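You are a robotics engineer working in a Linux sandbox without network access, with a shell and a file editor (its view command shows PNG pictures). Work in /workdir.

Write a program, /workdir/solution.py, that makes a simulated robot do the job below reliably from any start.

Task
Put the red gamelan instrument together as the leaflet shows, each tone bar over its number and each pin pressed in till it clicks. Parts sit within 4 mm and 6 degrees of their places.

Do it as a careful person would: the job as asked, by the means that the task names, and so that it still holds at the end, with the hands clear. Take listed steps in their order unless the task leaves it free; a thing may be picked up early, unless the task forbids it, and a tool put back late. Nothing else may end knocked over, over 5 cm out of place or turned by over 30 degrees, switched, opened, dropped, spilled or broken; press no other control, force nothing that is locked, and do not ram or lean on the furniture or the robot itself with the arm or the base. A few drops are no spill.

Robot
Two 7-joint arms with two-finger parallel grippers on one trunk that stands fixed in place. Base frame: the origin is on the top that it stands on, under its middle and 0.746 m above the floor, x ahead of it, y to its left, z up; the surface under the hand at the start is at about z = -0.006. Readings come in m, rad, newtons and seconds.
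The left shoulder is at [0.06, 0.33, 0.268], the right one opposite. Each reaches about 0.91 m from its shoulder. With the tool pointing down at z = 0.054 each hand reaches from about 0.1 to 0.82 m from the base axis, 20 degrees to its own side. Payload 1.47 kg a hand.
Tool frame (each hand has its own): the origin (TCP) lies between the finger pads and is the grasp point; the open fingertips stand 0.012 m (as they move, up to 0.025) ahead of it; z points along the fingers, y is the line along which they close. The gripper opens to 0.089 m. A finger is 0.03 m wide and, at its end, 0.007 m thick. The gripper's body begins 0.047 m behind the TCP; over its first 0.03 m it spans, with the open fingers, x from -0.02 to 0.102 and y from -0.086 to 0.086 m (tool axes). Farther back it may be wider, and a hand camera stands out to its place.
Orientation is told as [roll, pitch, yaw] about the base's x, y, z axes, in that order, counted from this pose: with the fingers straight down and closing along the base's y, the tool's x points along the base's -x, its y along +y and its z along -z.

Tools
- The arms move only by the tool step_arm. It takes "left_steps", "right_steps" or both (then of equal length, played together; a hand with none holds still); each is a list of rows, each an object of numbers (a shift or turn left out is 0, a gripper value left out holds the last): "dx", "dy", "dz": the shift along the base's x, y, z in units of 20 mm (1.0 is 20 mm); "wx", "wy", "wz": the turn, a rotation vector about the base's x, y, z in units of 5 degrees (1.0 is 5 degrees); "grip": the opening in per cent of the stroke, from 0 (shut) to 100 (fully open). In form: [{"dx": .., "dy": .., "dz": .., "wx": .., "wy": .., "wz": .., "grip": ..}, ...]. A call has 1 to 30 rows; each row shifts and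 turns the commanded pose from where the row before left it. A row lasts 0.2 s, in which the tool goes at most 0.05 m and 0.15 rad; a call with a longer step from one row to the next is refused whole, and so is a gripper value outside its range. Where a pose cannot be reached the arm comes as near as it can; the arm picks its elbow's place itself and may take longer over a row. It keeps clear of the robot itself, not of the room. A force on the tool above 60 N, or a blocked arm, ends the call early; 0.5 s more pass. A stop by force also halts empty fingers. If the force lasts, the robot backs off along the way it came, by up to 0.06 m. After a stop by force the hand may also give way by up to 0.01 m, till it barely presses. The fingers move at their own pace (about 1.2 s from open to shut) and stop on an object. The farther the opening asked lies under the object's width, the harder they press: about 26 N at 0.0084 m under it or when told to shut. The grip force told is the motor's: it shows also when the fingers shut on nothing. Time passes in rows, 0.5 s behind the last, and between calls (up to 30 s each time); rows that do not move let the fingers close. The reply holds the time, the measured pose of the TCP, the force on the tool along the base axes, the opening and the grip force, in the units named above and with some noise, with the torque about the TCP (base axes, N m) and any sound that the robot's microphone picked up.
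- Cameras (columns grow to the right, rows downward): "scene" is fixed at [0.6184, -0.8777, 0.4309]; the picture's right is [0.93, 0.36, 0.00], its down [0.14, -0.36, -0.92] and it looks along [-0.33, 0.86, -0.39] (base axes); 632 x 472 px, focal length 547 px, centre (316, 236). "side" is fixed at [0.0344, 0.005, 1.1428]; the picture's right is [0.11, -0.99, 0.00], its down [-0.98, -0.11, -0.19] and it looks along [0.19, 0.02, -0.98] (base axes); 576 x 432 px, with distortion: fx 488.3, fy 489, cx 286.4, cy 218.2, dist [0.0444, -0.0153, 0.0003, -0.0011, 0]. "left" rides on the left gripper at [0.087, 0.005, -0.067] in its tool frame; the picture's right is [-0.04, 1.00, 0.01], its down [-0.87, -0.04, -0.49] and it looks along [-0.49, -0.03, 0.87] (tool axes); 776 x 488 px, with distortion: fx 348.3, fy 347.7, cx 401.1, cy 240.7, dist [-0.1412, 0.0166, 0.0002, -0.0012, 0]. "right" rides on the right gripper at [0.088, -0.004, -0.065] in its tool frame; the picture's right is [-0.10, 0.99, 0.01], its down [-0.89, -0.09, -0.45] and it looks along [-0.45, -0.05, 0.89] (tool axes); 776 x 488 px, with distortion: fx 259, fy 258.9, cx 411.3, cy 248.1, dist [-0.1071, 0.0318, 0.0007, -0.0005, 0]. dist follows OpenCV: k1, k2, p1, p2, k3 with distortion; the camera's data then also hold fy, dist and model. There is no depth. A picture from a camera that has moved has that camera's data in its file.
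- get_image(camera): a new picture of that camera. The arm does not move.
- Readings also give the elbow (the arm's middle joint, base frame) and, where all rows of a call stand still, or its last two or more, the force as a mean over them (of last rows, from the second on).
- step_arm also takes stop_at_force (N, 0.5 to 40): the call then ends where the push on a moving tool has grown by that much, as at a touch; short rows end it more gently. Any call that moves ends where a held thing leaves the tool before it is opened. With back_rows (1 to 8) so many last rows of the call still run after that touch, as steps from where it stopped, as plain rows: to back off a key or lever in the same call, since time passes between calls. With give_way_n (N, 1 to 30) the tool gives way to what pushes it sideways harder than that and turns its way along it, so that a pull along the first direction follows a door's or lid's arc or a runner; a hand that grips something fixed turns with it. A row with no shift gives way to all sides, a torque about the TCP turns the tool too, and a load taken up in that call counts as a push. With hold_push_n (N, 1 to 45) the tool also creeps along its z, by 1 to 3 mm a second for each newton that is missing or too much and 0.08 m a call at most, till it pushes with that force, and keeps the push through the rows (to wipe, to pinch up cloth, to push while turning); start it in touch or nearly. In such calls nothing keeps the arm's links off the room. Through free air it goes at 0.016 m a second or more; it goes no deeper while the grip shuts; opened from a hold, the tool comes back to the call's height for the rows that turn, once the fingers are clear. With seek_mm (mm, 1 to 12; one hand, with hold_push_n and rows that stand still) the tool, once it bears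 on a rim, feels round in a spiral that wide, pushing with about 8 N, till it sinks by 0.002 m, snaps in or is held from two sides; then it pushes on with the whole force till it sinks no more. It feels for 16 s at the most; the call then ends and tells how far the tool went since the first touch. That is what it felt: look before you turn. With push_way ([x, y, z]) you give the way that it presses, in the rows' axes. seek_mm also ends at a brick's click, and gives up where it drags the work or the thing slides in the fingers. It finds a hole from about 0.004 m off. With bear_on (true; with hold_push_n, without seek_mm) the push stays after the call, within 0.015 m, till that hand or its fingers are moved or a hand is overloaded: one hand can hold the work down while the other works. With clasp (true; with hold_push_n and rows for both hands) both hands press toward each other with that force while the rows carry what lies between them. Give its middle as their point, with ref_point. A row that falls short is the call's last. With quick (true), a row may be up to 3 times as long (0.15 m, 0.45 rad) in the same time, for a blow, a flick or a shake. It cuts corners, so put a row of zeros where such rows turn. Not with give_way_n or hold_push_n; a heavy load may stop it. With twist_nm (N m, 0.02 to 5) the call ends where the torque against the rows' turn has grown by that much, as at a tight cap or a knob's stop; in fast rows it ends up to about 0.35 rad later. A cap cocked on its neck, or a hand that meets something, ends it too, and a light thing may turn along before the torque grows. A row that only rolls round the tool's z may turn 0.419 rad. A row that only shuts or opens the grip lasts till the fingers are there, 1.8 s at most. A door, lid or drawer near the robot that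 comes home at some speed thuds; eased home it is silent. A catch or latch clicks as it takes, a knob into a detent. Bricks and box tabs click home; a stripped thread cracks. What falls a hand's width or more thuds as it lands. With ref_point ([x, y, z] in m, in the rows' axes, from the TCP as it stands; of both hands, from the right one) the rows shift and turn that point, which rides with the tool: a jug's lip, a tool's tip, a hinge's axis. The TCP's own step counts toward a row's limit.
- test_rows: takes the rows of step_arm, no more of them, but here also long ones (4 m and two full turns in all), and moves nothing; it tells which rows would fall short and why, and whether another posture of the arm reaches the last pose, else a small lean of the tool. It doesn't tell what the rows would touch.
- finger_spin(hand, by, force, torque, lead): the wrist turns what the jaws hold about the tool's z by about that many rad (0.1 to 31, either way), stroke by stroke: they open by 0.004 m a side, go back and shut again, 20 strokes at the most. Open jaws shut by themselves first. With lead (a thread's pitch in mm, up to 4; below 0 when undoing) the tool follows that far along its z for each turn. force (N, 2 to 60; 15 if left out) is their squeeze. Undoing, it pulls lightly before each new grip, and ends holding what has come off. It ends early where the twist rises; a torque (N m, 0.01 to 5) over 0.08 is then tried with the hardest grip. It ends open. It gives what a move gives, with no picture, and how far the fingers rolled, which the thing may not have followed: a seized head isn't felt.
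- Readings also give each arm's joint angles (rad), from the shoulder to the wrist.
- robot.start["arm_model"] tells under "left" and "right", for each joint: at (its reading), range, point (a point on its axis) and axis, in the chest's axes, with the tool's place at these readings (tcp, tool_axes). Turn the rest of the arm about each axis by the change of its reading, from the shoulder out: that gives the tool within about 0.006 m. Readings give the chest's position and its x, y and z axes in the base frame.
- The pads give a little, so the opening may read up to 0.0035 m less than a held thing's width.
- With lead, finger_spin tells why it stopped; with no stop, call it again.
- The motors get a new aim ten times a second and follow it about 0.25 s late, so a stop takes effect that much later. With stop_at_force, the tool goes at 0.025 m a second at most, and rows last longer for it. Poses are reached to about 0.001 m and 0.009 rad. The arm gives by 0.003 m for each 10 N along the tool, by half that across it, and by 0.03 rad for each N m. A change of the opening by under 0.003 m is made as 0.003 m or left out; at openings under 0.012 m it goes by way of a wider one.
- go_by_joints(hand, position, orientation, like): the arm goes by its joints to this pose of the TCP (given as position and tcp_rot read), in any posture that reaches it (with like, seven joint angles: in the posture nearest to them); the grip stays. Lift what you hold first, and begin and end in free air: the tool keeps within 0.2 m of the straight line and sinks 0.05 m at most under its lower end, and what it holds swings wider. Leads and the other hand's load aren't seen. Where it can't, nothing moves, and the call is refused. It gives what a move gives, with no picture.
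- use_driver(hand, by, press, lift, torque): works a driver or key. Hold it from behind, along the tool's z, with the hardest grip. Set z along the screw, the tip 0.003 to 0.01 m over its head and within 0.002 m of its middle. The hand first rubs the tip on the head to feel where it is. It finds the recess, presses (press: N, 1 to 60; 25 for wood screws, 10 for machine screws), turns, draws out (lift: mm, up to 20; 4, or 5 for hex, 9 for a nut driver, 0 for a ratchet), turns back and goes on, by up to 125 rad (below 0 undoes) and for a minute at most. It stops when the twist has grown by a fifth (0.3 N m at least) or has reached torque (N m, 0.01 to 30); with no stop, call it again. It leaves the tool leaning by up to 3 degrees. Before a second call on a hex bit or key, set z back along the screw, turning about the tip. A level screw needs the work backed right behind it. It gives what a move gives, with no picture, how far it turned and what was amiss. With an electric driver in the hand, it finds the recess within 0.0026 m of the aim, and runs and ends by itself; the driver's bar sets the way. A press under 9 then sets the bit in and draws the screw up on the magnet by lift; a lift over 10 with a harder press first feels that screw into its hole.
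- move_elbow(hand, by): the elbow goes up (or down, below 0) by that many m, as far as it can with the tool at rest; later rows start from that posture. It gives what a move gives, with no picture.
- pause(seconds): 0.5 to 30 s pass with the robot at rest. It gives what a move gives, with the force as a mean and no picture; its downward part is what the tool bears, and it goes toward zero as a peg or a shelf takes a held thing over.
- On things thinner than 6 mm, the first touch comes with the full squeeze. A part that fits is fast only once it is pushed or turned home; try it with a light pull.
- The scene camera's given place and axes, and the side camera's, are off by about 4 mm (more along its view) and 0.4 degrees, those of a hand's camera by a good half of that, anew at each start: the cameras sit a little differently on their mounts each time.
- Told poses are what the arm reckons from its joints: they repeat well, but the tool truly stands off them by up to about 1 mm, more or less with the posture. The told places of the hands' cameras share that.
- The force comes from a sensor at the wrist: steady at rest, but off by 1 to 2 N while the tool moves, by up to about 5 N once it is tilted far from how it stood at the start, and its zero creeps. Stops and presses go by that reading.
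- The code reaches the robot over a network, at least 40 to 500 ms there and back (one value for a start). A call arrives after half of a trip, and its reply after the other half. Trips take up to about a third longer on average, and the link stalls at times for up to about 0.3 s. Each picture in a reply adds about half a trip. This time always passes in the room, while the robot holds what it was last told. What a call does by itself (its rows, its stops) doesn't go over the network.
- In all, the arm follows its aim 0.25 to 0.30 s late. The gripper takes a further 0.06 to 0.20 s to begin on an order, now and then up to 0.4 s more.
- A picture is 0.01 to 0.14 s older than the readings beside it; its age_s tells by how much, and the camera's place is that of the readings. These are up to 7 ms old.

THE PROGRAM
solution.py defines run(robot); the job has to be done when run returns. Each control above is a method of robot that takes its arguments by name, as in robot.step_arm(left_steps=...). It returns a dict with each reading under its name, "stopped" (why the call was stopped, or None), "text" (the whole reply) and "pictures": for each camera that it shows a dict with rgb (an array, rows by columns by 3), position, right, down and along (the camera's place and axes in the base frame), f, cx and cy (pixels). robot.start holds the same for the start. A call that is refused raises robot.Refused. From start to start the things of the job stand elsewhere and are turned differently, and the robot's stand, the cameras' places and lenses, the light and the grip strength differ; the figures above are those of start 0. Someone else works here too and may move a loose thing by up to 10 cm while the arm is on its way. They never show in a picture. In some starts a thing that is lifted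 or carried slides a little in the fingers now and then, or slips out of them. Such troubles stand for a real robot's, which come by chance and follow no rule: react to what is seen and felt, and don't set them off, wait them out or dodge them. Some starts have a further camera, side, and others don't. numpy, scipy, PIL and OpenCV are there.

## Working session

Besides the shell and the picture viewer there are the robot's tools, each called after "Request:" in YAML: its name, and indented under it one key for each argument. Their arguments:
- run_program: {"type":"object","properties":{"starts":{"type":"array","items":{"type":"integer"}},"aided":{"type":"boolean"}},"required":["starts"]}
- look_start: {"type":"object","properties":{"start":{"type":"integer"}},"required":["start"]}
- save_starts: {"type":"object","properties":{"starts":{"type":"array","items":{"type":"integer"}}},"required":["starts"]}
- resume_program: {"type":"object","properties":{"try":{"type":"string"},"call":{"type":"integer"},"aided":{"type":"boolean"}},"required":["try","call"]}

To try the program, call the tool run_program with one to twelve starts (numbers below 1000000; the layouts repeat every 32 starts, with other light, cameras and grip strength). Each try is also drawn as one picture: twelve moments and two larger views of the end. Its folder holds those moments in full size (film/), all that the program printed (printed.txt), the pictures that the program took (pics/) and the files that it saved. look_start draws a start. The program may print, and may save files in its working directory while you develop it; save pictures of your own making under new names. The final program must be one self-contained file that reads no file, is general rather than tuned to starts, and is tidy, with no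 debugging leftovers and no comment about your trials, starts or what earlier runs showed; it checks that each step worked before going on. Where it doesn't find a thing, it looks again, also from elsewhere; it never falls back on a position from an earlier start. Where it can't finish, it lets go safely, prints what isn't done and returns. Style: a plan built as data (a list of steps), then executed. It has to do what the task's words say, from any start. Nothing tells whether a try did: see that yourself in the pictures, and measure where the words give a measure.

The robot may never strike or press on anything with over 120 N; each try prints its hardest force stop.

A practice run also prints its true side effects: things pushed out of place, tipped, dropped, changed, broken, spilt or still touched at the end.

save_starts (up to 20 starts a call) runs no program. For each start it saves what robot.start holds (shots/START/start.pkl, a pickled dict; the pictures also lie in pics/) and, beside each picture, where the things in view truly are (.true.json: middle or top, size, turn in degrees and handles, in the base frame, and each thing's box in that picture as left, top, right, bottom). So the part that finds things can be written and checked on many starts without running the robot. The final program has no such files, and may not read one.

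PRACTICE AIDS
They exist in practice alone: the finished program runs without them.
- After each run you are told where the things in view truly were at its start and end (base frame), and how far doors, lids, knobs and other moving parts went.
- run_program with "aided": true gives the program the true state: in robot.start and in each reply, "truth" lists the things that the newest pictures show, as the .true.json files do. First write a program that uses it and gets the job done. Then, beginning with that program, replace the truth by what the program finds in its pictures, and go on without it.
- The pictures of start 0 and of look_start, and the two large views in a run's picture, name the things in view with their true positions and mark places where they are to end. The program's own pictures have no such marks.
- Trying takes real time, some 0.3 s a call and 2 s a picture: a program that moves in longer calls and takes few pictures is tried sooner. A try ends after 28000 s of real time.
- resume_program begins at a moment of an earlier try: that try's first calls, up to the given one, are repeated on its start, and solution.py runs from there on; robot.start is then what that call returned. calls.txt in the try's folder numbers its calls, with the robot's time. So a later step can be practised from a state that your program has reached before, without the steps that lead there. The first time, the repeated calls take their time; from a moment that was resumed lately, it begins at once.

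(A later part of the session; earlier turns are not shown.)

```bash
cd /workdir && cat src/60_body.py src/70_stock.py
```

```text
# --------------------------------------------------------------------------
# Moving and looking
# --------------------------------------------------------------------------

NOWHERE, EMPTY = np.array([[FAR, FAR, FAR, 0]]), 0.0015


class Body:
    """The robot's controls. Moves through free air are checked against the room and the robot."""

    def __init__(self, robot, room):
        self.robot, self.room, self.now, self.heard = robot, room, robot.start, ""
        self.arms = {hand: Arm(hand, robot.start) for hand in HANDS}
        self.loads, self.random = dict.fromkeys(HANDS), np.random.default_rng(0)
        self.mounts = {hand: inv(self.tool(hand)) @ self.look(hand).frame for hand in HANDS}

    def call(self, control, **arguments):
        widths = {hand: self.opening(hand) for hand, load in self.loads.items() if load}
        try:
            self.now = getattr(self.robot, control)(**arguments)
        except self.robot.Refused as refusal:
            raise NoWay(f"{control} was refused: {refusal}") from refusal
        self.heard += self.now.get("heard") or ""
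        for hand, width in widths.items():
            if self.opening(hand) < max(0.7 * width, EMPTY) or f"({hand} hand): the held thing left" in (self.now["stopped"] or ""):
                raise Slip(f"the {self.loads[hand].kind.name} slipped")

    def tool(self, hand):
        rot = Rotation.from_euler("xyz", self.now[f"{hand}_tcp_rot"]).as_matrix()
        return pose(rot @ TOOL_DOWN, self.now[f"{hand}_position"])

    def joints(self, hand):
        return np.array(self.now[f"{hand}_joint angles"])

    def opening(self, hand):
        return np.clip(self.now[f"{hand}_gripper_width"], 0, STROKE)

    def force(self, hand):
        return np.array(self.now[f"{hand}_contact_force"])

    def bulk(self, hand, q=None):
        """Balls round the arm's links, the hand and its load."""
        q = self.joints(hand)[None] if q is None else q
        balls, load = hand_balls(self.opening(hand)), self.loads[hand]
        if load:
            balls = np.concatenate([balls, np.c_[load.corners, np.full(8, MM)]])
        return np.concatenate([self.arms[hand].link_balls(q), place_balls(self.arms[hand].chain(q)[0], balls)], 1)

    def gap(self, hand, q, low=False):
        """How clear the postures are of all but the other arm; low leaves out the fingers and the clutter."""
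        balls = self.bulk(hand, q)
        floating = balls[:, :13] if low else balls
        if low:
            balls = np.concatenate([balls[:, :13], balls[:, 19:27]], 1)
        own = np.minimum(ball_gap(balls[:, 12:], self.arms[hand].column), ball_gap(balls[:, 12:], balls[:, :5]))
        return np.min([self.room.gap(balls), (floating[..., 2] - floating[..., 3]).min(1) - self.room.ceiling,
                       ball_gap(balls, np.concatenate([MAST, self.arms[OTHER[hand]].berth])), own - (0.008 if low else 0.015)], 0)

    def reach(self, hand, stages, low=False):
        """Postures for ways that pass through the stages' poses, and which ways are good."""
        q, good = self.arms[hand].solve(stages[0])
        good &= self.gap(hand, q) > 0.004
        postures = [q]
        for goals in stages[1:]:
            q = q.copy()
            if good.any():
                q[good], fine = self.arms[hand].solve(goals[good], q[good])
                good[good] = fine & (self.gap(hand, q[good], low) > 0.002) & (np.abs(q - postures[-1])[good].max(1) < 1.3)
            postures.append(q)
        return np.stack(postures, 1), good

    def effort(self, hand, postures):
        return np.abs(postures[:, 0] - self.joints(hand)).max(1) + 0.5 * np.abs(postures[:, :, 4]).max(1)

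    def hover(self, tools, load=None):
        """The tool poses, raised till the hand and a load, given in the tool frame, are over the clutter."""
        balls = place_balls(tools, hand_balls(STROKE))
        lowest = np.minimum((balls[..., 2] - balls[..., 3]).min(-1), tools[..., 2, 3] - 0.033)
        if load is not None:
            lowest = np.minimum(lowest, carry(tools, load)[..., 2].min(-1))
        return shifted(tools, np.maximum(self.room.ceiling + 0.016 - lowest, 0)[..., None] * EZ)

    def leg_is_free(self, hand, starts, ends, mind_other):
        """For each leg: whether the joints can go straight, as go_by_joints asks, no nearer to things than its ends."""
        q = np.linspace(starts, ends, 21, axis=1)
        flat = q.reshape(-1, 7)
        gaps = self.gap(hand, flat)
        if mind_other:
            gaps = np.minimum(gaps, ball_gap(self.bulk(hand, flat), self.bulk(OTHER[hand])) - 0.05)
        gaps, way = gaps.reshape(q.shape[:2]), self.arms[hand].chain(flat)[0][:, :3, 3].reshape(len(q), -1, 3)
        return ((gaps.min(1) > np.minimum(gaps[:, [0, -1]].min(1) - 0.002, 0.002))
                & (way[..., 2].min(1) > way[:, [0, -1], 2].min(1) - 0.04)
                & (norm(way - np.linspace(way[:, 0], way[:, -1], 21, axis=1)).max(1) < 0.17))

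    def route(self, hand, goal, mind_other):
        """Postures that lead to the goal, by way of up to two others."""
        start, arm = self.joints(hand), self.arms[hand]
        if self.leg_is_free(hand, start[None], goal[None], mind_other)[0]:
            return [goal]
        for spread, count in itertools.product((0.15, 0.3, 0.5, 0.8), (1, 2)):
            vias = np.linspace(start, goal, count + 2)[1:-1] if count == 1 else np.array([start, goal])
            vias = vias + spread * (self.random.normal(size=(30, count, 7)) * [1, 1, 0, 1, 0.7, 0.7, 1] - [0, 1, 0, 0, 0, 0, 0])
            vias = np.clip(vias, arm.range[:, 0] + 0.15, arm.range[:, 1] - 0.15)
            ways = np.concatenate([np.tile(start, (30, 1, 1)), vias, np.tile(goal, (30, 1, 1))], 1)
            flat = vias.reshape(-1, 7)
            clear = (self.gap(hand, flat) > 0.02) & (flat[:, 3] > 0.75) & (np.abs(flat[:, 5]) > 0.35)
            if mind_other:
                clear &= ball_gap(self.bulk(hand, flat), self.bulk(OTHER[hand])) > 0.07
            ways = ways[clear.reshape(30, count).all(1)]
            for leg in range(count + 1):
                if len(ways):
                    ways = ways[self.leg_is_free(hand, ways[:, leg], ways[:, leg + 1], mind_other)]
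            if len(ways):
                return list(ways[np.abs(np.diff(ways, axis=1)).max(2).sum(1).argmin(), 1:])
        raise NoWay(f"the {hand} arm finds no free way")

    def follow(self, hand, route):
        for q in route:
            tool = self.arms[hand].chain(q[None])[0][0]
            self.call("go_by_joints", hand=hand, position=tool[:3, 3].tolist(), like=q.tolist(),
                      orientation=Rotation.from_matrix(tool[:3, :3] @ TOOL_DOWN).as_euler("xyz").tolist())
            if self.now["stopped"]:
                raise Setback(f"the {hand} arm was stopped: {self.now['stopped']}")

    def park(self, hand, clear_of=NOWHERE, sight=NOWHERE):
        """Folds the arm away over its own foot, clear of these balls and, if it can, of the line of sight."""
        arm = self.arms[hand]
        radius, angle, z = combos((0.22, 0.3), np.arange(-30, 151, 15) * DEGREE, (0.36, 0.56))
        places = arm.shoulder * [1, 1, 0] + radius[:, None] * heading(angle * np.sign(arm.shoulder[1])) + z[:, None] * EZ
        q, _ = arm.solve(pose(TOOL_DOWN, places))
        q[:, 6] = np.clip(self.joints(hand)[6], -2, 2)
        gaps = np.minimum(ball_gap(self.bulk(hand, q), clear_of), ball_gap(self.bulk(hand, q), self.bulk(OTHER[hand])))
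        costs = (np.abs(angle - 0.7) + 2 * radius - z - 20 * np.minimum(gaps, 0.1) + FAR * (self.gap(hand, q) < 0.02)
                 + FAR * (gaps < 0.015) - 8 * np.minimum(ball_gap(self.bulk(hand, q)[:, 8:], sight), 0.05))
        if gaps[costs.argmin()] < 0.015:
            raise NoWay(f"the {hand} arm cannot get out of the way")
        self.rise(hand)
        self.follow(hand, self.route(hand, q[costs.argmin()], True))

    def travel(self, hand, postures, sight=NOWHERE):
        """Goes to the first posture, with the other arm out of the way of all of them and of the line of sight."""
        self.rise(hand)
        route = self.route(hand, postures[0], False)
        stops = np.array([self.joints(hand), *route, *postures[1:]])
        balls = self.bulk(hand, np.linspace(stops[:-1], stops[1:], 12).reshape(-1, 7)).reshape(-1, 4)
        other = self.bulk(OTHER[hand])[0]
        if ball_gap(other, balls) < 0.075 or ball_gap(other[8:], sight) < 0:
            self.park(OTHER[hand], balls, sight)
        self.follow(hand, route)

    def step(self, hand, twist, speed, **options):
        """Shifts and turns the tool's aim evenly; tells why it was stopped, if it was."""
        count = int(np.clip(np.ceil(max(norm(twist[:3]) / (0.2 * speed), norm(twist[3:]) / 0.11)), 1, 30))
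        row = dict(zip(("dx", "dy", "dz", "wx", "wy", "wz"), (twist / np.repeat([0.02, 5 * DEGREE], 3) / count).tolist()))
        self.call("step_arm", **{f"{hand}_steps": [row] * count}, **options)
        return self.now["stopped"]

    def glide(self, hand, goal, speed=0.15, **options):
        return self.step(hand, twist_between(self.tool(hand), goal), speed, **options)

    def move(self, hand, goal, speed=0.15, **options):
        """A glide that has to get through."""
        if self.glide(hand, goal, speed, **options):
            raise Setback(f"the {hand} hand was stopped: {self.now['stopped']}")

    def rise(self, hand):
        tool, load = self.tool(hand), self.loads[hand]
        goal = self.hover(tool, load and load.points)
        if goal[2, 3] > tool[2, 3] + 0.008:
            self.move(hand, goal)

    def grip(self, hand, opening):
        if abs(self.opening(hand) - opening) > 0.001:
            self.call("step_arm", **{f"{hand}_steps": [{"grip": float(np.clip(100 * opening / STROKE, 0, 100))}]})
        return self.opening(hand)

    def look(self, camera):
        """A new picture, with the robot, the trough and the leaflet marked as standing in its way."""
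        solids, balls = list(self.room.screens), [MAST]
        for hand, arm in self.arms.items():
            solids += [Solid(carry(self.tool(hand), corners)) for corners in hand_boxes(self.opening(hand), 0.002)]
            bulk = self.bulk(hand)[0]
            balls += [arm.column, bulk[:13]] + [bulk[19:27]] * (hand != camera)
        view = View(camera, self.robot.get_image(camera=camera)["pictures"][camera], solids, np.concatenate(balls))
        if camera in self.room.camera_fixes:
            view.correct(*self.room.camera_fixes[camera])
        return view

    def sweep(self, hands, target, offsets):
        """Pictures of the target from places near these offsets from it, by the hand that gets there best."""
        dx, dy, dz, roll = combos((0, -0.05, 0.05, -0.11, 0.11), (0, -0.06, 0.06, -0.13, 0.13), (0, 0.06), around(12))
        aside, options = np.c_[dx, dy, dz], []
        for hand in hands:
            eyes = target + np.array(offsets)[:, None] + aside
            tools = pose(axes(target - eyes, heading(roll)) @ turn(EX, -0.17), eyes) @ inv(self.mounts[hand])
            postures, good = self.reach(hand, tools)
            costs = (self.effort(hand, postures) + 40 * norm(aside) + self.random.random(len(good)) * 0.4
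                     + 10 * max(norm((target - self.arms[hand].shoulder)[:2]), 0.45))
            options += [(costs[k], hand, postures[k], tools[:, k]) for k in top_few(np.flatnonzero(good), -costs[good], 2)]
        for _, hand, postures, tools in sorted(options, key=lambda option: option[0]):
            with suppress(NoWay):
                self.travel(hand, postures, np.linspace([*target, 0.12], [*(target + np.mean(offsets, 0)), 0.07], 5))
                views = [self.look(hand)]
                for tool in tools[1:]:
                    self.move(hand, tool)
                    views.append(self.look(hand))
                return views
        raise NoWay("no camera gets a view of the place")


# --------------------------------------------------------------------------
# Keeping track of the parts
# --------------------------------------------------------------------------

TILES = np.array([(-0.17, 0.14, 0), (-0.15, 0.42, 0), (0.17, 0.42, 0), (0.13, 0.14, 0)])
SIDE = {"left": np.array([1, 1, 1]), "right": np.array([1, -1, 1])}


class Stock:
    """Where the parts were last seen, and the looking that keeps this up to date."""

    def __init__(self, body, room):
        self.body, self.room = body, room
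        self.loose, self.overviews = [], []

    def measure_room(self):
        """Finds the furniture and the trough, and takes pictures of the whole table."""
        body, room, views = self.body, self.room, []
        for hand in HANDS:
            views += body.sweep([hand], (0.31, 0.08, 0) * SIDE[hand] + self.jitter(0.02), [(0, 0.04, 0.5) * SIDE[hand]])
        room.find_trough(views)
        views.append(body.look("scene"))
        room.find_furniture(views)
        for hand in HANDS[::-1]:
            x, y, z = room.trough[:3, 3]
            q, _ = body.arms[hand].solve(pose(TOOL_DOWN, [(x, np.clip(0.05 * SIDE[hand][1], y - 0.12, y + 0.12), z + 0.15)]))
            for q[0, 6] in np.copysign(1.9, body.joints(hand)[6]) * np.array([1, 0, -1]):
                body.travel(hand, q)
                views.append(body.look(hand))
            views += self.scan(TILES * SIDE[hand])
        room.calibrate(views)
        room.find_furniture(views)
        self.overviews = views[3:]
        for view in self.overviews:
            view.block(room.screens)

    def jitter(self, size):
        return self.body.random.uniform(-size, size, 3) * [1, 1, 0]

    def scan(self, tiles, height=0.38):
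        """Pictures from above of these places, which are told from the trough's middle."""
        views = []
        for tile in tiles:
            with suppress(NoWay):
                views += self.body.sweep(HANDS, np.append(self.room.trough[:2, 3], self.room.table_z) + tile, [height * EZ])
        return views

    def take_stock(self, kind, views, tries, centre=np.zeros(3), radius=FAR):
        """Brings what is known of this kind's family within the radius in line with the views."""
        def wanted(points):
            return (norm((points - centre)[..., :2]) < radius) & self.room.on_table(points)

        earlier = [part for part in self.loose if part.kind in kind.family and wanted(part.centre)]
        earlier = {part: near for part in earlier if (near := best_views(views, part.points, kind.view_count))}
        self.loose = [part for part in self.loose if part not in earlier]
        others = [Part(part.kind, part.frame) for part in self.loose + self.room.seated if part.kind in kind.family]
        again = [part.kind.polish(near, part.frame[None]) for part, near in earlier.items()]
        fresh = kind.family[len(kind.family) // 2].find(views, self.room.table_z, wanted, tries, others, again)
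        self.loose += fresh
        return fresh

    def views_round(self, part):
        """Close pictures of the part from three sides; for a pin they go along the gaps between the things."""
        along, back = part.frame[:3, 1], self.room.trough[:3, 1]
        across = unit(np.cross(along, EZ) if abs(along[2]) < 0.7 else part.frame[:3, 2] * [1, 1, 0])
        across = self.room.trough[:3, 0] if isinstance(part.kind, Pin) else across
        outward = back * np.sign(back @ (part.centre - self.room.trough[:3, 3]))
        offsets = -0.1 * across, 0.03 * outward, 0.1 * across
        return self.body.sweep(HANDS, part.centre, [offset + 0.265 * EZ + self.jitter(0.01) for offset in offsets])

    def seek(self, kind, reluctance):
        """Looks till parts of this kind show clearly: where they were, round there, then all over the table."""
        sure, phantoms = kind.enough + 0.2, [np.full(3, FAR)]
        for _ in range(40):
            leads = [part for part in self.loose
                     if part.kind is kind and (part.score > sure or norm((phantoms - part.centre)[:, :2]).min() > 0.04)]
            if not leads:
                if sure < kind.enough + 0.03:
                    break
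                tiles = np.concatenate([TILES * SIDE[hand] for hand in HANDS])
                self.take_stock(kind, self.scan([tile + self.jitter(0.1) for tile in tiles for _ in range(2)], 0.3), 30)
                sure, phantoms = sure - 0.06, phantoms[:1]
                continue
            lead = min(leads, key=lambda part: reluctance(part) - 10 * min(part.score, sure))
            phantoms.append(lead.centre)
            with suppress(NoWay):
                views = self.views_round(lead)
                clear = [part for part in self.take_stock(kind, views, 4, lead.centre, 0.07) if part.kind is kind and part.score > sure]
                if clear:
                    return clear, views
                if lead.score > sure:
                    self.take_stock(kind, views, 12, lead.centre, 0.2)
            if lead in self.loose:
                self.loose.remove(lead)
        raise Setback(f"no {kind.name} is in sight")

    def seen_near(self, kind, frame, views):
        """Where the views show a part that should have this pose, slid on the level; None if they don't."""
        frames, _ = kind.shape.climb(views, np.array([frame] * 3), np.geomspace(0.008, 0.002, 8), LEVEL)
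        upward = np.abs(frame[2, :3]) > 0.7
        spread = np.r_[np.where(upward, 0.0003, 0.001), np.where(upward, 0.02, 0.003)]
        fits = [kind.shape.fit(views, start, spread, (6, 4, 3, 2)) for start in (frame, *frames)]
        seen, share = max(fits, key=lambda fit: fit[1] + 0.15 * (fit is fits[0]))
        return seen if share > 0.4 else None

    def sits(self, step, views):
        """Whether the views show the step's part in its seat; a pin need not be pressed home yet."""
        self.room.follow_trough(views)
        kind, seat = step.kind, self.room.place(step.seat)
        if step.pinned:
            frames, scores = kind.shape.climb(views, shifted(seat, box([0], [0], (0, 0.007, 0.014))), [0.002] * 4)
            return scores.max() > kind.enough and norm(frames[scores.argmax(), :3, 3] - seat[:3, 3]) < PIN_ENGAGED * kind.scale
        seen = self.seen_near(kind, seat, views)
        return seen is not None and norm(carry(seen - seat, kind.points)).max() < 0.0045

    def inspect(self, step):
        """The same, from new pictures all round the seat; a trough that has been moved is found again."""
        views = self.views_round(Part(step.kind, self.room.place(step.seat)))
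        with suppress(Setback):
            return self.sits(step, views)
        self.room.follow_trough(self.scan(box([0], (-0.12, 0, 0.12), [0]), 0.45), 0.13)
        return self.sits(step, self.views_round(Part(step.kind, self.room.place(step.seat))))

    def elbow_room(self, points):
        """How far the bare table top reaches round each of the points."""
        steps = np.arange(-0.9, 0.9, 0.005)
        cells = box(steps, steps, [self.room.table_z]).reshape(len(steps), len(steps), 3)
        bare = np.any([view.sees(cells) & (view.colour(cells) @ (GREEN - RED) > 0.15) for view in self.overviews], 0)
        bare = ndimage.binary_closing(bare) & self.room.on_table(cells, 0.03)
        for part in self.loose:
            bare[tuple(np.searchsorted(steps[:-1], part.points[:, :2].T - 0.0025))] = False
        return ndimage.map_coordinates(0.005 * ndimage.distance_transform_edt(bare), (points[..., :2].T + 0.9) / 0.005, order=1).T
```

```bash
cd /workdir && cat src/80_planner.py
```

```text
# --------------------------------------------------------------------------
# Choosing grasps and postures. Costs of NEVER or more rule an option out.
# --------------------------------------------------------------------------

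NEVER, STANDOFF, LEAST_OPENING = 1000.0, 0.05, 0.0125
Way = namedtuple("Way", "cost hand grasp opening postures")
Goal = namedtuple("Goal", "cost tool postures")


def backed(tools, by):
    return tools @ pose(at=-by * EZ)


def lean(tools):
    return np.arccos(np.clip(-tools[..., 2, 2], -1, 1))


def eased(width, margin=0.004):
    """The opening that leaves a margin on each side of this width."""
    return np.clip(width + 2 * margin, LEAST_OPENING, STROKE)


def hands_gap(giver, giver_width, takers):
    """The gap between a hand that holds a part and each grasp that the other hand might take it with."""
    gaps = []
    for taker in takers:
        hands = (giver, eased(giver_width, 0.006)), (taker["tool"], eased(taker["width"], 0.006))
        gap = ball_gap(*(place_balls(tool, hand_balls(opening)[6:]) for tool, opening in hands))
        for (tool, opening), (other, other_opening) in itertools.permutations(hands):
            points = carry(inv(other) @ tool, hand_points(np.array([opening]))[0])
            gap = min(gap, *(Solid(corners).distance(points).min() for corners in hand_boxes(other_opening, 0)))
        gaps.append(gap)
    return np.array(gaps)


class Planner:
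    def __init__(self, body, room, stock):
        self.body, self.room, self.stock = body, room, stock
        self.misses, self.rests = [], []

    def crowding(self, tools, openings, part=None, clutter=None):
        """The cost of how near the hand comes to the table and to all things but the part."""
        points = carry(tools, hand_points(openings))
        middle, far = tools[:, :3, 3].mean(0), np.full((1, 3), FAR)

        def distance_to(parts):
            cloud = np.concatenate([far] + [other.points for other in parts if other is not part])
            return np.minimum(KDTree(cloud).query(points, distance_upper_bound=0.02)[0].min(1) - MM, FAR)

        arms = self.body.arms.values()
        solids = [solid for solid in self.room.fixtures + sum((arm.foot for arm in arms), []) if solid.distance(middle) < 0.14]
        balls = [ball for ball in np.concatenate([MAST] + [arm.column for arm in arms]) if norm(ball[:3] - middle) < 0.16]
        fixed = np.min([distance_to(self.room.seated)] + [solid.distance(points).min(1) for solid in solids]
                       + [norm(points - ball[:3]).min(1) - ball[3] for ball in balls], 0)
        loose = distance_to(self.stock.loose)
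        unsure = clutter.distance(points).min(1) if clutter else FAR
        floor = points[..., 2].min(1) - self.room.table_z
        return (NEVER * ((fixed < -MM) | (floor < 0.3 * MM)) + 4 * np.exp(-np.maximum(fixed, -MM) / 0.002)
                + 5 * np.exp(-loose / 0.0015) + 1.5 * np.exp(-np.maximum(unsure, -0.006) / 0.003))

    def descents(self, hand, tools, standoffs, load=None):
        """Postures for coming down by way of the standoffs to the tool poses, and their costs."""
        postures, good = self.body.reach(hand, [self.body.hover(standoffs, load), standoffs, tools], low=True)
        return postures, NEVER * ~good + 0.1 * self.body.effort(hand, postures) + 1.5 * lean(tools)

    def landing(self, hand, kind, tool_in_part, width, seat):
        """The best way for a hand that holds a part like this to bring it down on the seat."""
        tools = seat @ kind.spins @ tool_in_part
        tools = tools[lean(tools) <= max(lean(tools).min(), 0.6)]
        postures, costs = self.descents(hand, tools, shifted(tools, STANDOFF * EZ), carry(inv(tool_in_part), kind.points))
        costs = costs + self.crowding(tools, np.full(len(tools), eased(width)))
        costs = costs + isinstance(kind, Pin) * np.abs(tools[:, :3, 0] @ self.room.trough[:3, 0])
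        return Goal(costs.min(), tools[costs.argmin()], postures[costs.argmin()])

    def meeting(self, giver, kind, tool_in_part, width, seat):
        """The grasp with which the other hand takes the part over, and both hands' postures for that."""
        body, taker = self.body, OTHER[giver]
        grasps = kind.grasps[kind.grasps["use"] == FIT]
        grasps = grasps[np.argsort(grasps["cost"] + np.abs(grasps["tool"][:, :3, 1] @ tool_in_part[:3, 1]))[:6]]
        grasps = grasps[hands_gap(tool_in_part, width, grasps) > MM]
        places = box((0.3, 0.38), (-0.1, 0, 0.1), self.room.table_z + np.array([0.185, 0.22, 0.28]))
        turns, options = pose(Rotation.random(4000, 0).as_matrix()), []
        for grasp in grasps[:2]:
            if self.landing(taker, kind, grasp["tool"], grasp["width"], seat).cost < NEVER:
                holds = {giver: tool_in_part, taker: grasp["tool"]}
                ease = sum((turns @ hold)[:, :3, 2] @ ((0.15, -0.6, -0.8) * SIDE[hand]) for hand, hold in holds.items())
                frames = shifted(top_few(turns, ease, 30)[:, None], places).reshape(-1, 4, 4)
                costs, postures = np.linspace(0, 0.5, len(frames)) + 10 * frames[:, 2, 3], {}
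                for hand, hold in holds.items():
                    postures[hand], good = body.reach(hand, [backed(frames @ hold, STANDOFF), frames @ hold])
                    costs += NEVER * ~good + 0.3 * body.effort(hand, postures[hand])
                for hand in holds:
                    links, other = body.bulk(hand, postures[hand][:, 1])[:, :13], body.bulk(OTHER[hand], postures[OTHER[hand]][:, 1])
                    costs += NEVER * (ball_gap(links, other) < 0.02)
                options.append((costs.min(), grasp, {hand: q[costs.argmin()] for hand, q in postures.items()}))
        cost, *best = min(options, key=lambda option: option[0], default=[NEVER])
        return best if cost < NEVER else None

    def pickups(self, part, use, clutter):
        """The ways to pick the part up for that use, the best first."""
        grasps = part.kind.grasps[part.kind.grasps["use"] == use]
        grasps = np.repeat(grasps[lean(part.frame @ grasps["tool"]) < 0.8], 2)
        tools, snug = part.frame @ grasps["tool"], np.arange(len(grasps)) % 2
        openings = eased(grasps["width"], np.where(snug, 0.003, 0.006))
        costs, ways = grasps["cost"] + 0.4 * snug, []
        for miss in self.misses:
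            turned = np.minimum(angle_between(tools, miss), angle_between(tools, miss @ HALF_TURN))
            costs += 2.5 * np.exp(-(norm(tools[:, :3, 3] - miss[:3, 3]) / 0.015) ** 2 - (turned / 0.4) ** 2)
        for batch in np.array_split(np.argsort(costs + 1.5 * lean(tools)), len(costs) // 400 + 1):
            bound = min([way.cost + 5 * (use == FIT) + 0.5 for way in ways], default=NEVER)
            if len(batch) and costs[batch].min() < bound:
                costs[batch] += self.crowding(tools[batch], openings[batch], part, clutter)
            batch = batch[costs[batch] < bound]
            for hand in HANDS if len(batch) else []:
                postures, extra = self.descents(hand, tools[batch], backed(tools[batch], STANDOFF))
                ways += [Way(costs[k] + more, hand, grasps[k], openings[k], q) for k, more, q in zip(batch, extra, postures) if more < NEVER]
        return sorted(ways, key=lambda way: way.cost)

    def choose(self, part, seat, clutter):
        """The best way to pick the part up so that it gets to the seat, or at least to a better place."""
        best, failures = Way(NEVER, *[None] * 4), Counter()
        for use, trouble, patience in ((FIT, 0, 120), (PASS, 1, 6), (SHIFT, part.kind.shift_cost, 1)):
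            for way in self.pickups(part, use, clutter) if trouble < best.cost and (use == SHIFT or seat is not None) else []:
                cost, hold = way.cost + trouble, (way.hand, part.kind, way.grasp["tool"], way.grasp["width"], seat)
                if cost < best.cost and failures[use, way.hand] < patience:
                    onward = self.landing(*hold).cost if use == FIT else NEVER * (use == PASS and not self.meeting(*hold))
                    failures[use, way.hand] += onward >= NEVER
                    if onward < NEVER and cost + min(onward, 3) < best.cost:
                        best = way._replace(cost=cost + min(onward, 3))
        return best

    def resting_place(self, hand, load, attitude):
        """Where to set a load down, with the tool in that attitude: on the bare table, in reach of both hands."""
        tips = hand_points(np.array([0.018]))[0]
        lowest = carry(pose(attitude), np.concatenate([load.points, tips]))[:, 2].min()
        tools = level_poses(np.arange(0.1, 0.7, 0.02), np.arange(-0.7, 0.7, 0.025), self.room.table_z - lowest, range(0, 360, 20))
        tools = tools @ pose(attitude)
        footprint = np.concatenate([load.points[::len(load.points) // 30], box((-0.02, 0.02), (-0.035, 0, 0.035), [0.02])])
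        room = self.stock.elbow_room(carry(tools, footprint)).min(1)
        spans = np.array([norm(tools[:, :2, 3] - arm.shoulder[:2]) for arm in self.body.arms.values()])
        costs = NEVER * (room < 0.008) + 0.06 / (room + MM) + 2 * spans.max(0) + 60 * np.maximum(np.abs(spans - 0.46) - 0.21, 0).sum(0)
        for shunned in [MAST[5], *self.rests]:
            costs += 3 * np.exp(-(norm(tools[:, :2, 3] - shunned[:2]) / 0.1) ** 2)
        best = np.argsort(costs)[:1500]
        postures, extra = self.descents(hand, tools[best], shifted(tools[best], STANDOFF * EZ), load.points)
        costs = costs[best] + extra
        return Goal(costs.min(), tools[best][costs.argmin()], postures[costs.argmin()])
```

```bash
cd /workdir && cat src/90_job.py
```

```text
# --------------------------------------------------------------------------
# The job
# --------------------------------------------------------------------------

Step = namedtuple("Step", "task kind seat entry push pinned", defaults=[None])
LIGHT_TOUCH, TOUCH, ATTEMPTS = 4.0, 6.0, 12
PECKS = np.array([(0, 0), (0, 0), (3, 0), (-3, 0), (0, 2.5), (0, -2.5), (6, 0), (-6, 0), (9, 0), (-9, 0)]) * MM


def build_plan(scale):
    """The leaflet's steps.

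    A seat is told in the trough's frame. A part engages at entry above it, and is led in with the force
    push. A pin goes through the bar of the step pinned, and is then pressed till it clicks.
    """
    bars = []
    bars += [Bar(scale, index, bars) for index in range(7)]
    pin, scroll, mallet = Pin(scale), Scroll(scale), Mallet(scale)
    laying = [Step(f"lay {bar.name} over its number", bar, pose(at=(x, 0, 0.008)), 0.019, 4) for bar, x in zip(bars, BAR_X)]
    pinning = [Step(f"press in the pin of {step.kind.name}", pin, pose(UPRIGHT, (x, -y, 0.022)), 0.032, 8, step)
               for step, x, y in zip(laying, BAR_X, BAR_HOLE_Y)]
    return [*laying, *pinning,
            Step("fit the left scroll", scroll, pose(UPRIGHT, -MORTISE_X * EX), 0.022, 10),
            Step("fit the right scroll", scroll, HALF_TURN @ pose(UPRIGHT, -MORTISE_X * EX), 0.022, 10),
            Step("lay the mallet in its cradles", mallet, pose(turn(EZ, -np.pi / 2), (-0.008, -0.108, -0.0205)), 0.014, 4)]


class Job:
    def __init__(self, robot):
        self.room = Room()
        self.body = Body(robot, self.room)
        self.stock = Stock(self.body, self.room)
        self.planner = Planner(self.body, self.room, self.stock)
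        self.attitudes, self.attempts = dict.fromkeys(HANDS, TOOL_DOWN), Counter()

    def creep(self, hand, goal, force=TOUCH, speed=0.025):
        """Moves toward the goal till the hand feels that force; returns how far short it stays."""
        self.body.glide(hand, goal, speed, stop_at_force=force)
        return norm(self.body.tool(hand)[:3, 3] - goal[:3, 3])

    def measure_load(self, hand, view):
        """Finds how the load lies between the pads, along which it may have slid or turned."""
        load, tool = self.body.loads[hand], self.body.tool(hand)
        shape, pads = load.kind.shape, tool @ pose(at=0.018 * EZ)
        x, z, pitch = combos(np.arange(-12, 13, 2) * MM, np.arange(-6, 11, 2) * MM, np.arange(-32, 33, 4) * DEGREE)
        slips = pose(turn(EY, pitch), np.c_[x, 0 * x, z]) @ inv(pads) @ tool @ load.frame
        doubts = 0.3 * np.tanh(norm(np.c_[2 * x, z, 0.04 * pitch]) / 0.01)
        held = slips[np.argmax(shape.match([view], pads @ slips, 0.002) - doubts)]
        twist, share = fit_edges([view], lambda twist, _: shape.edges(pads @ nudge(twist) @ held, view.eye), shape.paint.tint,
                                 (0.002, 0.0004, 0.002, 0.002, 0.02, 0.003), (8, 5, 3))
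        if share < 0.3:
            raise Setback(f"the {load.kind.name} has turned in the fingers")
        load.frame = inv(tool) @ pads @ nudge(twist) @ held

    def take_hold(self, hand, part):
        """Notes the part as the hand's load; the pads have centred it and set it square."""
        kind, tool = part.kind, self.body.tool(hand)
        held, pads = inv(tool) @ part.frame, pose(at=0.018 * EZ)
        across = unit(held[1, :3] * [1, 0, 1]) if kind.shape.is_round else np.round(held[1, :3])
        across = held[:3, :3] @ across
        if across[1] > 0.97:
            held = pads @ nudge(np.r_[0, 0, 0, np.cross(across, EY)]) @ inv(pads) @ held
        points = carry(held, kind.points)
        y = points[(np.abs(points[:, 0]) < FINGER_HALF) & (points[:, 2] < tip_reach(self.body.opening(hand))), 1]
        self.body.loads[hand] = Part(kind, shifted(held, -(y.min() + y.max()) / 2 * EY) if len(y) else held)

    def pick_up(self, part, way, clutter):
        body, hand, shape, tool = self.body, way.hand, part.kind.shape, part.frame @ way.grasp["tool"]
        self.planner.misses.append(tool)
        body.travel(hand, way.postures)
        body.grip(hand, way.opening)
        if self.creep(hand, backed(tool, STANDOFF)) > 0.005:
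            raise Setback(f"the hand met something above the {part.kind.name}")
        view = body.look(hand)
        sight = np.linspace(part.points[::5], view.eye, 30)
        if np.mean(view.sees(sight[0]) & (clutter.distance(sight[2:]) > 0).all(0)) > 0.6:
            frame, share = shape.fit([view], part.frame, [0.0003] * 3 + [0.003] * 3, (6, 4, 3))
            if share < 0.35 and shape.match([view], np.array([frame, part.frame]), 0.003).max() < 0.3:
                raise Setback(f"the {part.kind.name} is no longer where it was")
        if self.creep(hand, tool, LIGHT_TOUCH) > 0.004 or body.grip(hand, 0) < EMPTY:
            self.creep(hand, backed(body.tool(hand), STANDOFF), 20)
            raise Setback(f"the fingers did not get hold of the {part.kind.name}")
        self.stock.loose.remove(part)
        self.take_hold(hand, part)
        self.attitudes[hand] = tool[:3, :3]
        if self.creep(hand, shifted(body.tool(hand), 0.03 * EZ), 40) > 0.015:
            self.stock.loose.append(self.let_go(hand, -STANDOFF * tool[:3, 2]))
            raise Setback(f"the {part.kind.name} does not come free")
        body.rise(hand)
        self.planner.misses.pop()

    def let_go(self, hand, away):
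        """Opens the fingers a little and draws them back by that shift; returns the part as it was left."""
        body = self.body
        load, tool, body.loads[hand] = body.loads[hand], body.tool(hand), None
        body.grip(hand, eased(body.opening(hand), 0.005))
        self.creep(hand, shifted(body.tool(hand), away), 20)
        return Part(load.kind, tool @ load.frame)

    def set_down(self, hand):
        goal = self.planner.resting_place(hand, self.body.loads[hand], self.attitudes[hand])
        if goal.cost >= NEVER:
            raise Setback("there is no free place on the table")
        self.planner.rests.append(goal.tool[:3, 3])
        self.body.travel(hand, goal.postures)
        self.creep(hand, goal.tool, 3)
        self.stock.loose.append(self.let_go(hand, 0.03 * EZ))

    def hand_over(self, giver, seat):
        body, taker, load = self.body, OTHER[giver], self.body.loads[giver]
        meeting = self.planner.meeting(giver, load.kind, inv(load.frame), body.opening(giver), seat)
        if not meeting:
            raise Setback(f"the {load.kind.name} cannot be handed over as it is held")
        grasp, postures = meeting
        body.travel(giver, postures[giver][::-1])
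        body.rise(taker)
        body.grip(taker, eased(grasp["width"], 0.006))
        body.follow(taker, body.route(taker, postures[taker][0], True))
        tool = body.tool(giver) @ load.frame @ grasp["tool"]
        body.move(taker, backed(tool, 0.03), 0.05)
        if self.creep(taker, tool, LIGHT_TOUCH) < 0.003:
            with suppress(Slip):
                body.grip(taker, 0)
        if abs(body.opening(taker) - grasp["width"]) > 0.005:
            body.grip(taker, eased(grasp["width"], 0.006))
            self.creep(taker, backed(body.tool(taker), STANDOFF), 20)
            raise Setback(f"the {taker} hand did not get hold of the {load.kind.name}")
        self.take_hold(taker, Part(load.kind, tool @ inv(grasp["tool"])))
        self.attitudes[taker] = TOOL_DOWN
        self.let_go(giver, -STANDOFF * body.tool(giver)[:3, 2])
        return taker

    def lift(self, kind, seat, reluctance):
        """Picks up a part of this kind, for the seat or, with none, to shift it; returns the way it was taken.

        If another kind of part lies over it, that one is picked up instead, to be shifted.
        """
        parts, views = self.stock.seek(kind, reluctance)
        clutters = {part: Clutter(self.room, part, views, self.stock.overviews) for part in parts}
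        ways = {part: self.planner.choose(part, seat, clutter) for part, clutter in clutters.items()}
        part, way = min(ways.items(), key=lambda option: option[1].cost)
        if seat is not None and way.cost > kind.shift_cost + 6:
            for other in self.stock.loose:
                if other.kind not in kind.family and KDTree(other.points[:, :2]).query(part.points[:, :2])[0].min() < 0.012:
                    return self.lift(other.kind, None, lambda rival: 10 * norm(rival.centre - other.centre))
        if way.cost >= NEVER:
            self.planner.misses.append(part.frame)
            raise Setback(f"the fingers cannot get at the {kind.name}")
        self.pick_up(part, way, clutters[part])
        return way

    def fetch(self, kind, seat):
        """Gets a part of this kind into a hand, held ready for the seat; returns the hand."""
        def reluctance(part):
            missed = sum(norm(miss[:3, 3] - part.centre) < 0.05 for miss in self.planner.misses)
            return 0.3 * missed - 0.3 * norm(part.centre - seat[:3, 3]) - (not part.views)

        for _ in range(4):
            way = self.lift(kind, seat, reluctance)
            if way.grasp["use"] != SHIFT:
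                return way.hand if way.grasp["use"] == FIT else self.hand_over(way.hand, seat)
            self.set_down(way.hand)
        raise Setback(f"no {kind.name} could be fetched")

    def hole_offset(self, laying, view):
        """How far the hole of a bar that is to be pinned lies off its socket."""
        bar, seat = laying.kind, self.room.place(laying.seat)
        seen = self.stock.seen_near(bar, seat, [view])
        return np.zeros(3) if seen is None else carry(seen - seat, -bar.hole_y * EY) * [1, 1, 0]

    def insert(self, hand, step):
        """Lowers the load into its seat, feeling round if it is blocked; a pin draws its bar into line on the way."""
        body, room, load = self.body, self.room, self.body.loads[hand]
        goal = self.planner.landing(hand, load.kind, inv(load.frame), body.opening(hand), room.place(step.seat))
        if goal.cost >= NEVER:
            raise Setback(f"the {load.kind.name} cannot be fitted as it is held")
        seat, entry = inv(room.trough) @ goal.tool @ load.frame, step.entry * room.scale * EZ
        body.travel(hand, goal.postures)
        for peck in PECKS:
            self.creep(hand, shifted(room.trough @ seat @ inv(load.frame), entry + 0.018 * EZ))
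            view = body.look(hand)
            if not step.pinned:
                self.measure_load(hand, view)
            view.block([Solid(carry(body.tool(hand), load.corners))])
            room.follow_trough([view])
            tool = room.trough @ seat @ inv(load.frame)
            tool = shifted(tool, unit(tool[:3, :2] @ peck * [1, 1, 0]) * norm(peck))
            stops = [entry + 0.005 * EZ, entry - 0.008 * EZ]
            if step.pinned:
                stops = [*(stops + self.hole_offset(step.pinned, view)), entry - 0.009 * EZ]
            if not any(body.glide(hand, shifted(tool, stop), 0.012, stop_at_force=LIGHT_TOUCH) for stop in stops):
                body.glide(hand, shifted(tool, -0.002 * EZ), 0.012, stop_at_force=step.push)
            short = body.tool(hand)[2, 3] - tool[2, 3]
            if short < (PIN_ENGAGED if step.pinned else 0.004) * room.scale:
                return
            body.move(hand, shifted(body.tool(hand), entry + (0.012 - min(short, entry[2])) * EZ), 0.04)
        raise Setback(f"the {load.kind.name} does not go in")

    def go_over(self, step):
        """Brings an empty hand over the step's seat; returns the hand."""
        grasp, seat = step.kind.grasps[0], self.room.place(step.seat)
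        goals = {hand: self.planner.landing(hand, step.kind, grasp["tool"], grasp["width"], seat) for hand in HANDS}
        hand = min(HANDS, key=lambda hand: goals[hand].cost)
        if goals[hand].cost >= NEVER:
            raise NoWay("neither hand gets over the place")
        self.body.travel(hand, goals[hand].postures)
        return hand

    def press(self, hand, step):
        """Presses a pin home with the shut fingertips, in small steps that make up for the arm's giving way."""
        body, pin = self.body, Part(step.kind, self.room.place(step.seat))
        home = pose(axes(-EZ, body.tool(hand)[:3, 0]), [*pin.frame[:2, 3], pin.points[:, 2].max() + tip_reach(0)])
        body.grip(hand, 0)
        self.creep(hand, shifted(home, 0.024 * EZ))
        self.creep(hand, shifted(home, -0.008 * EZ), 3, 0.008)
        pushed = np.zeros(6)
        for _ in range(24):
            miss, force = twist_between(body.tool(hand), home), body.force(hand)
            is_home = abs(miss[2]) < (0.004 if "snap" in body.heard else 0.0025) and force[2] > 8
            if is_home or force[2] > 55 or not -0.022 < miss[2] < 0.004:
                break
            push = np.r_[0.9 * miss[:2] + 0.0003 * force[:2], -0.003, 0.9 * miss[3:]]
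            pushed += push
            if body.step(hand, push, 0.008):
                pushed[:] = 0
        body.step(hand, np.r_[0.012 * EZ, 0, 0, 0] - pushed, 0.06)
        if not is_home:
            raise Setback("the pin did not click home")

    def carry_out(self, step, again):
        """Does one step; if it was tried before, it first looks at what that try has left."""
        body, room, stock = self.body, self.room, self.stock
        body.heard = ""
        if again and stock.inspect(step):
            if step.pinned:
                self.press(self.go_over(step), step)
        elif again and step.pinned and not stock.inspect(step.pinned):
            stock.loose.append(Part(step.pinned.kind, room.place(room.fitted.pop(step.pinned.task).seat)))
            raise Setback(f"{step.pinned.kind.name} has left its place")
        else:
            hand = self.fetch(step.kind, room.place(step.seat))
            self.insert(hand, step)
            stock.loose.append(self.let_go(hand, -0.035 * body.tool(hand)[:3, 2]))
            if step.pinned:
                self.press(hand, step)
            body.rise(hand)
            if not (step.pinned or stock.sits(step, [body.look(hand)])):
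                raise Setback(f"the {step.kind.name} is not seen in its place")
        room.fitted[step.task] = step
        stock.loose = [part for part in stock.loose if part.kind is not step.kind or norm(part.centre - room.seated[-1].centre) > 0.025]

    def recover(self):
        """Empties the hands and lifts them clear; what has slipped out is expected below."""
        body = self.body
        for hand, load in body.loads.items():
            body.loads[hand] = None
            if load and body.grip(hand, 0) < EMPTY:
                frame = body.tool(hand) @ load.frame
                self.stock.loose.append(Part(load.kind, shifted(frame, (self.room.table_z + 0.02 - frame[2, 3]) * EZ)))
            elif load:
                body.loads[hand] = load
                self.set_down(hand)
            body.rise(hand)

    def withdraw(self):
        for hand in HANDS:
            self.body.park(hand)

    def attempt(self, task, action, *arguments):
        """Tries the action once, starting with empty hands; tells whether it worked."""
        self.attempts[task] += 1
        try:
            self.recover()
            action(*arguments)
        except Setback as setback:
            print(f"Trying to {task}: {setback}")
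            return False
        return True

    def persist(self, task, action):
        return any(self.attempt(task, action) for _ in range(ATTEMPTS))

    def execute(self, plan):
        """Takes the steps in their order, as far as it gets."""
        while (to_do := [step for step in plan if step.task not in self.room.fitted]) and self.attempts[to_do[0].task] < ATTEMPTS:
            self.attempt(to_do[0].task, self.carry_out, to_do[0], self.attempts[to_do[0].task] > 0)
        if not self.persist("take the hands away", self.withdraw):
            print("Not done: take the hands away")
        print("Not done: " + "; ".join(step.task for step in to_do) if to_do else "The instrument is complete.")


def run(robot):
    job = Job(robot)
    if not job.persist("measure the room", job.stock.measure_room):
        print("Not done: the trough was not found, so nothing is fitted.")
        return
    plan = build_plan(job.room.scale)
    for kind, count in Counter(step.kind.family[0] for step in plan).items():
        job.stock.take_stock(kind, job.stock.overviews, 3 + 3 * count)
    job.execute(plan)
```

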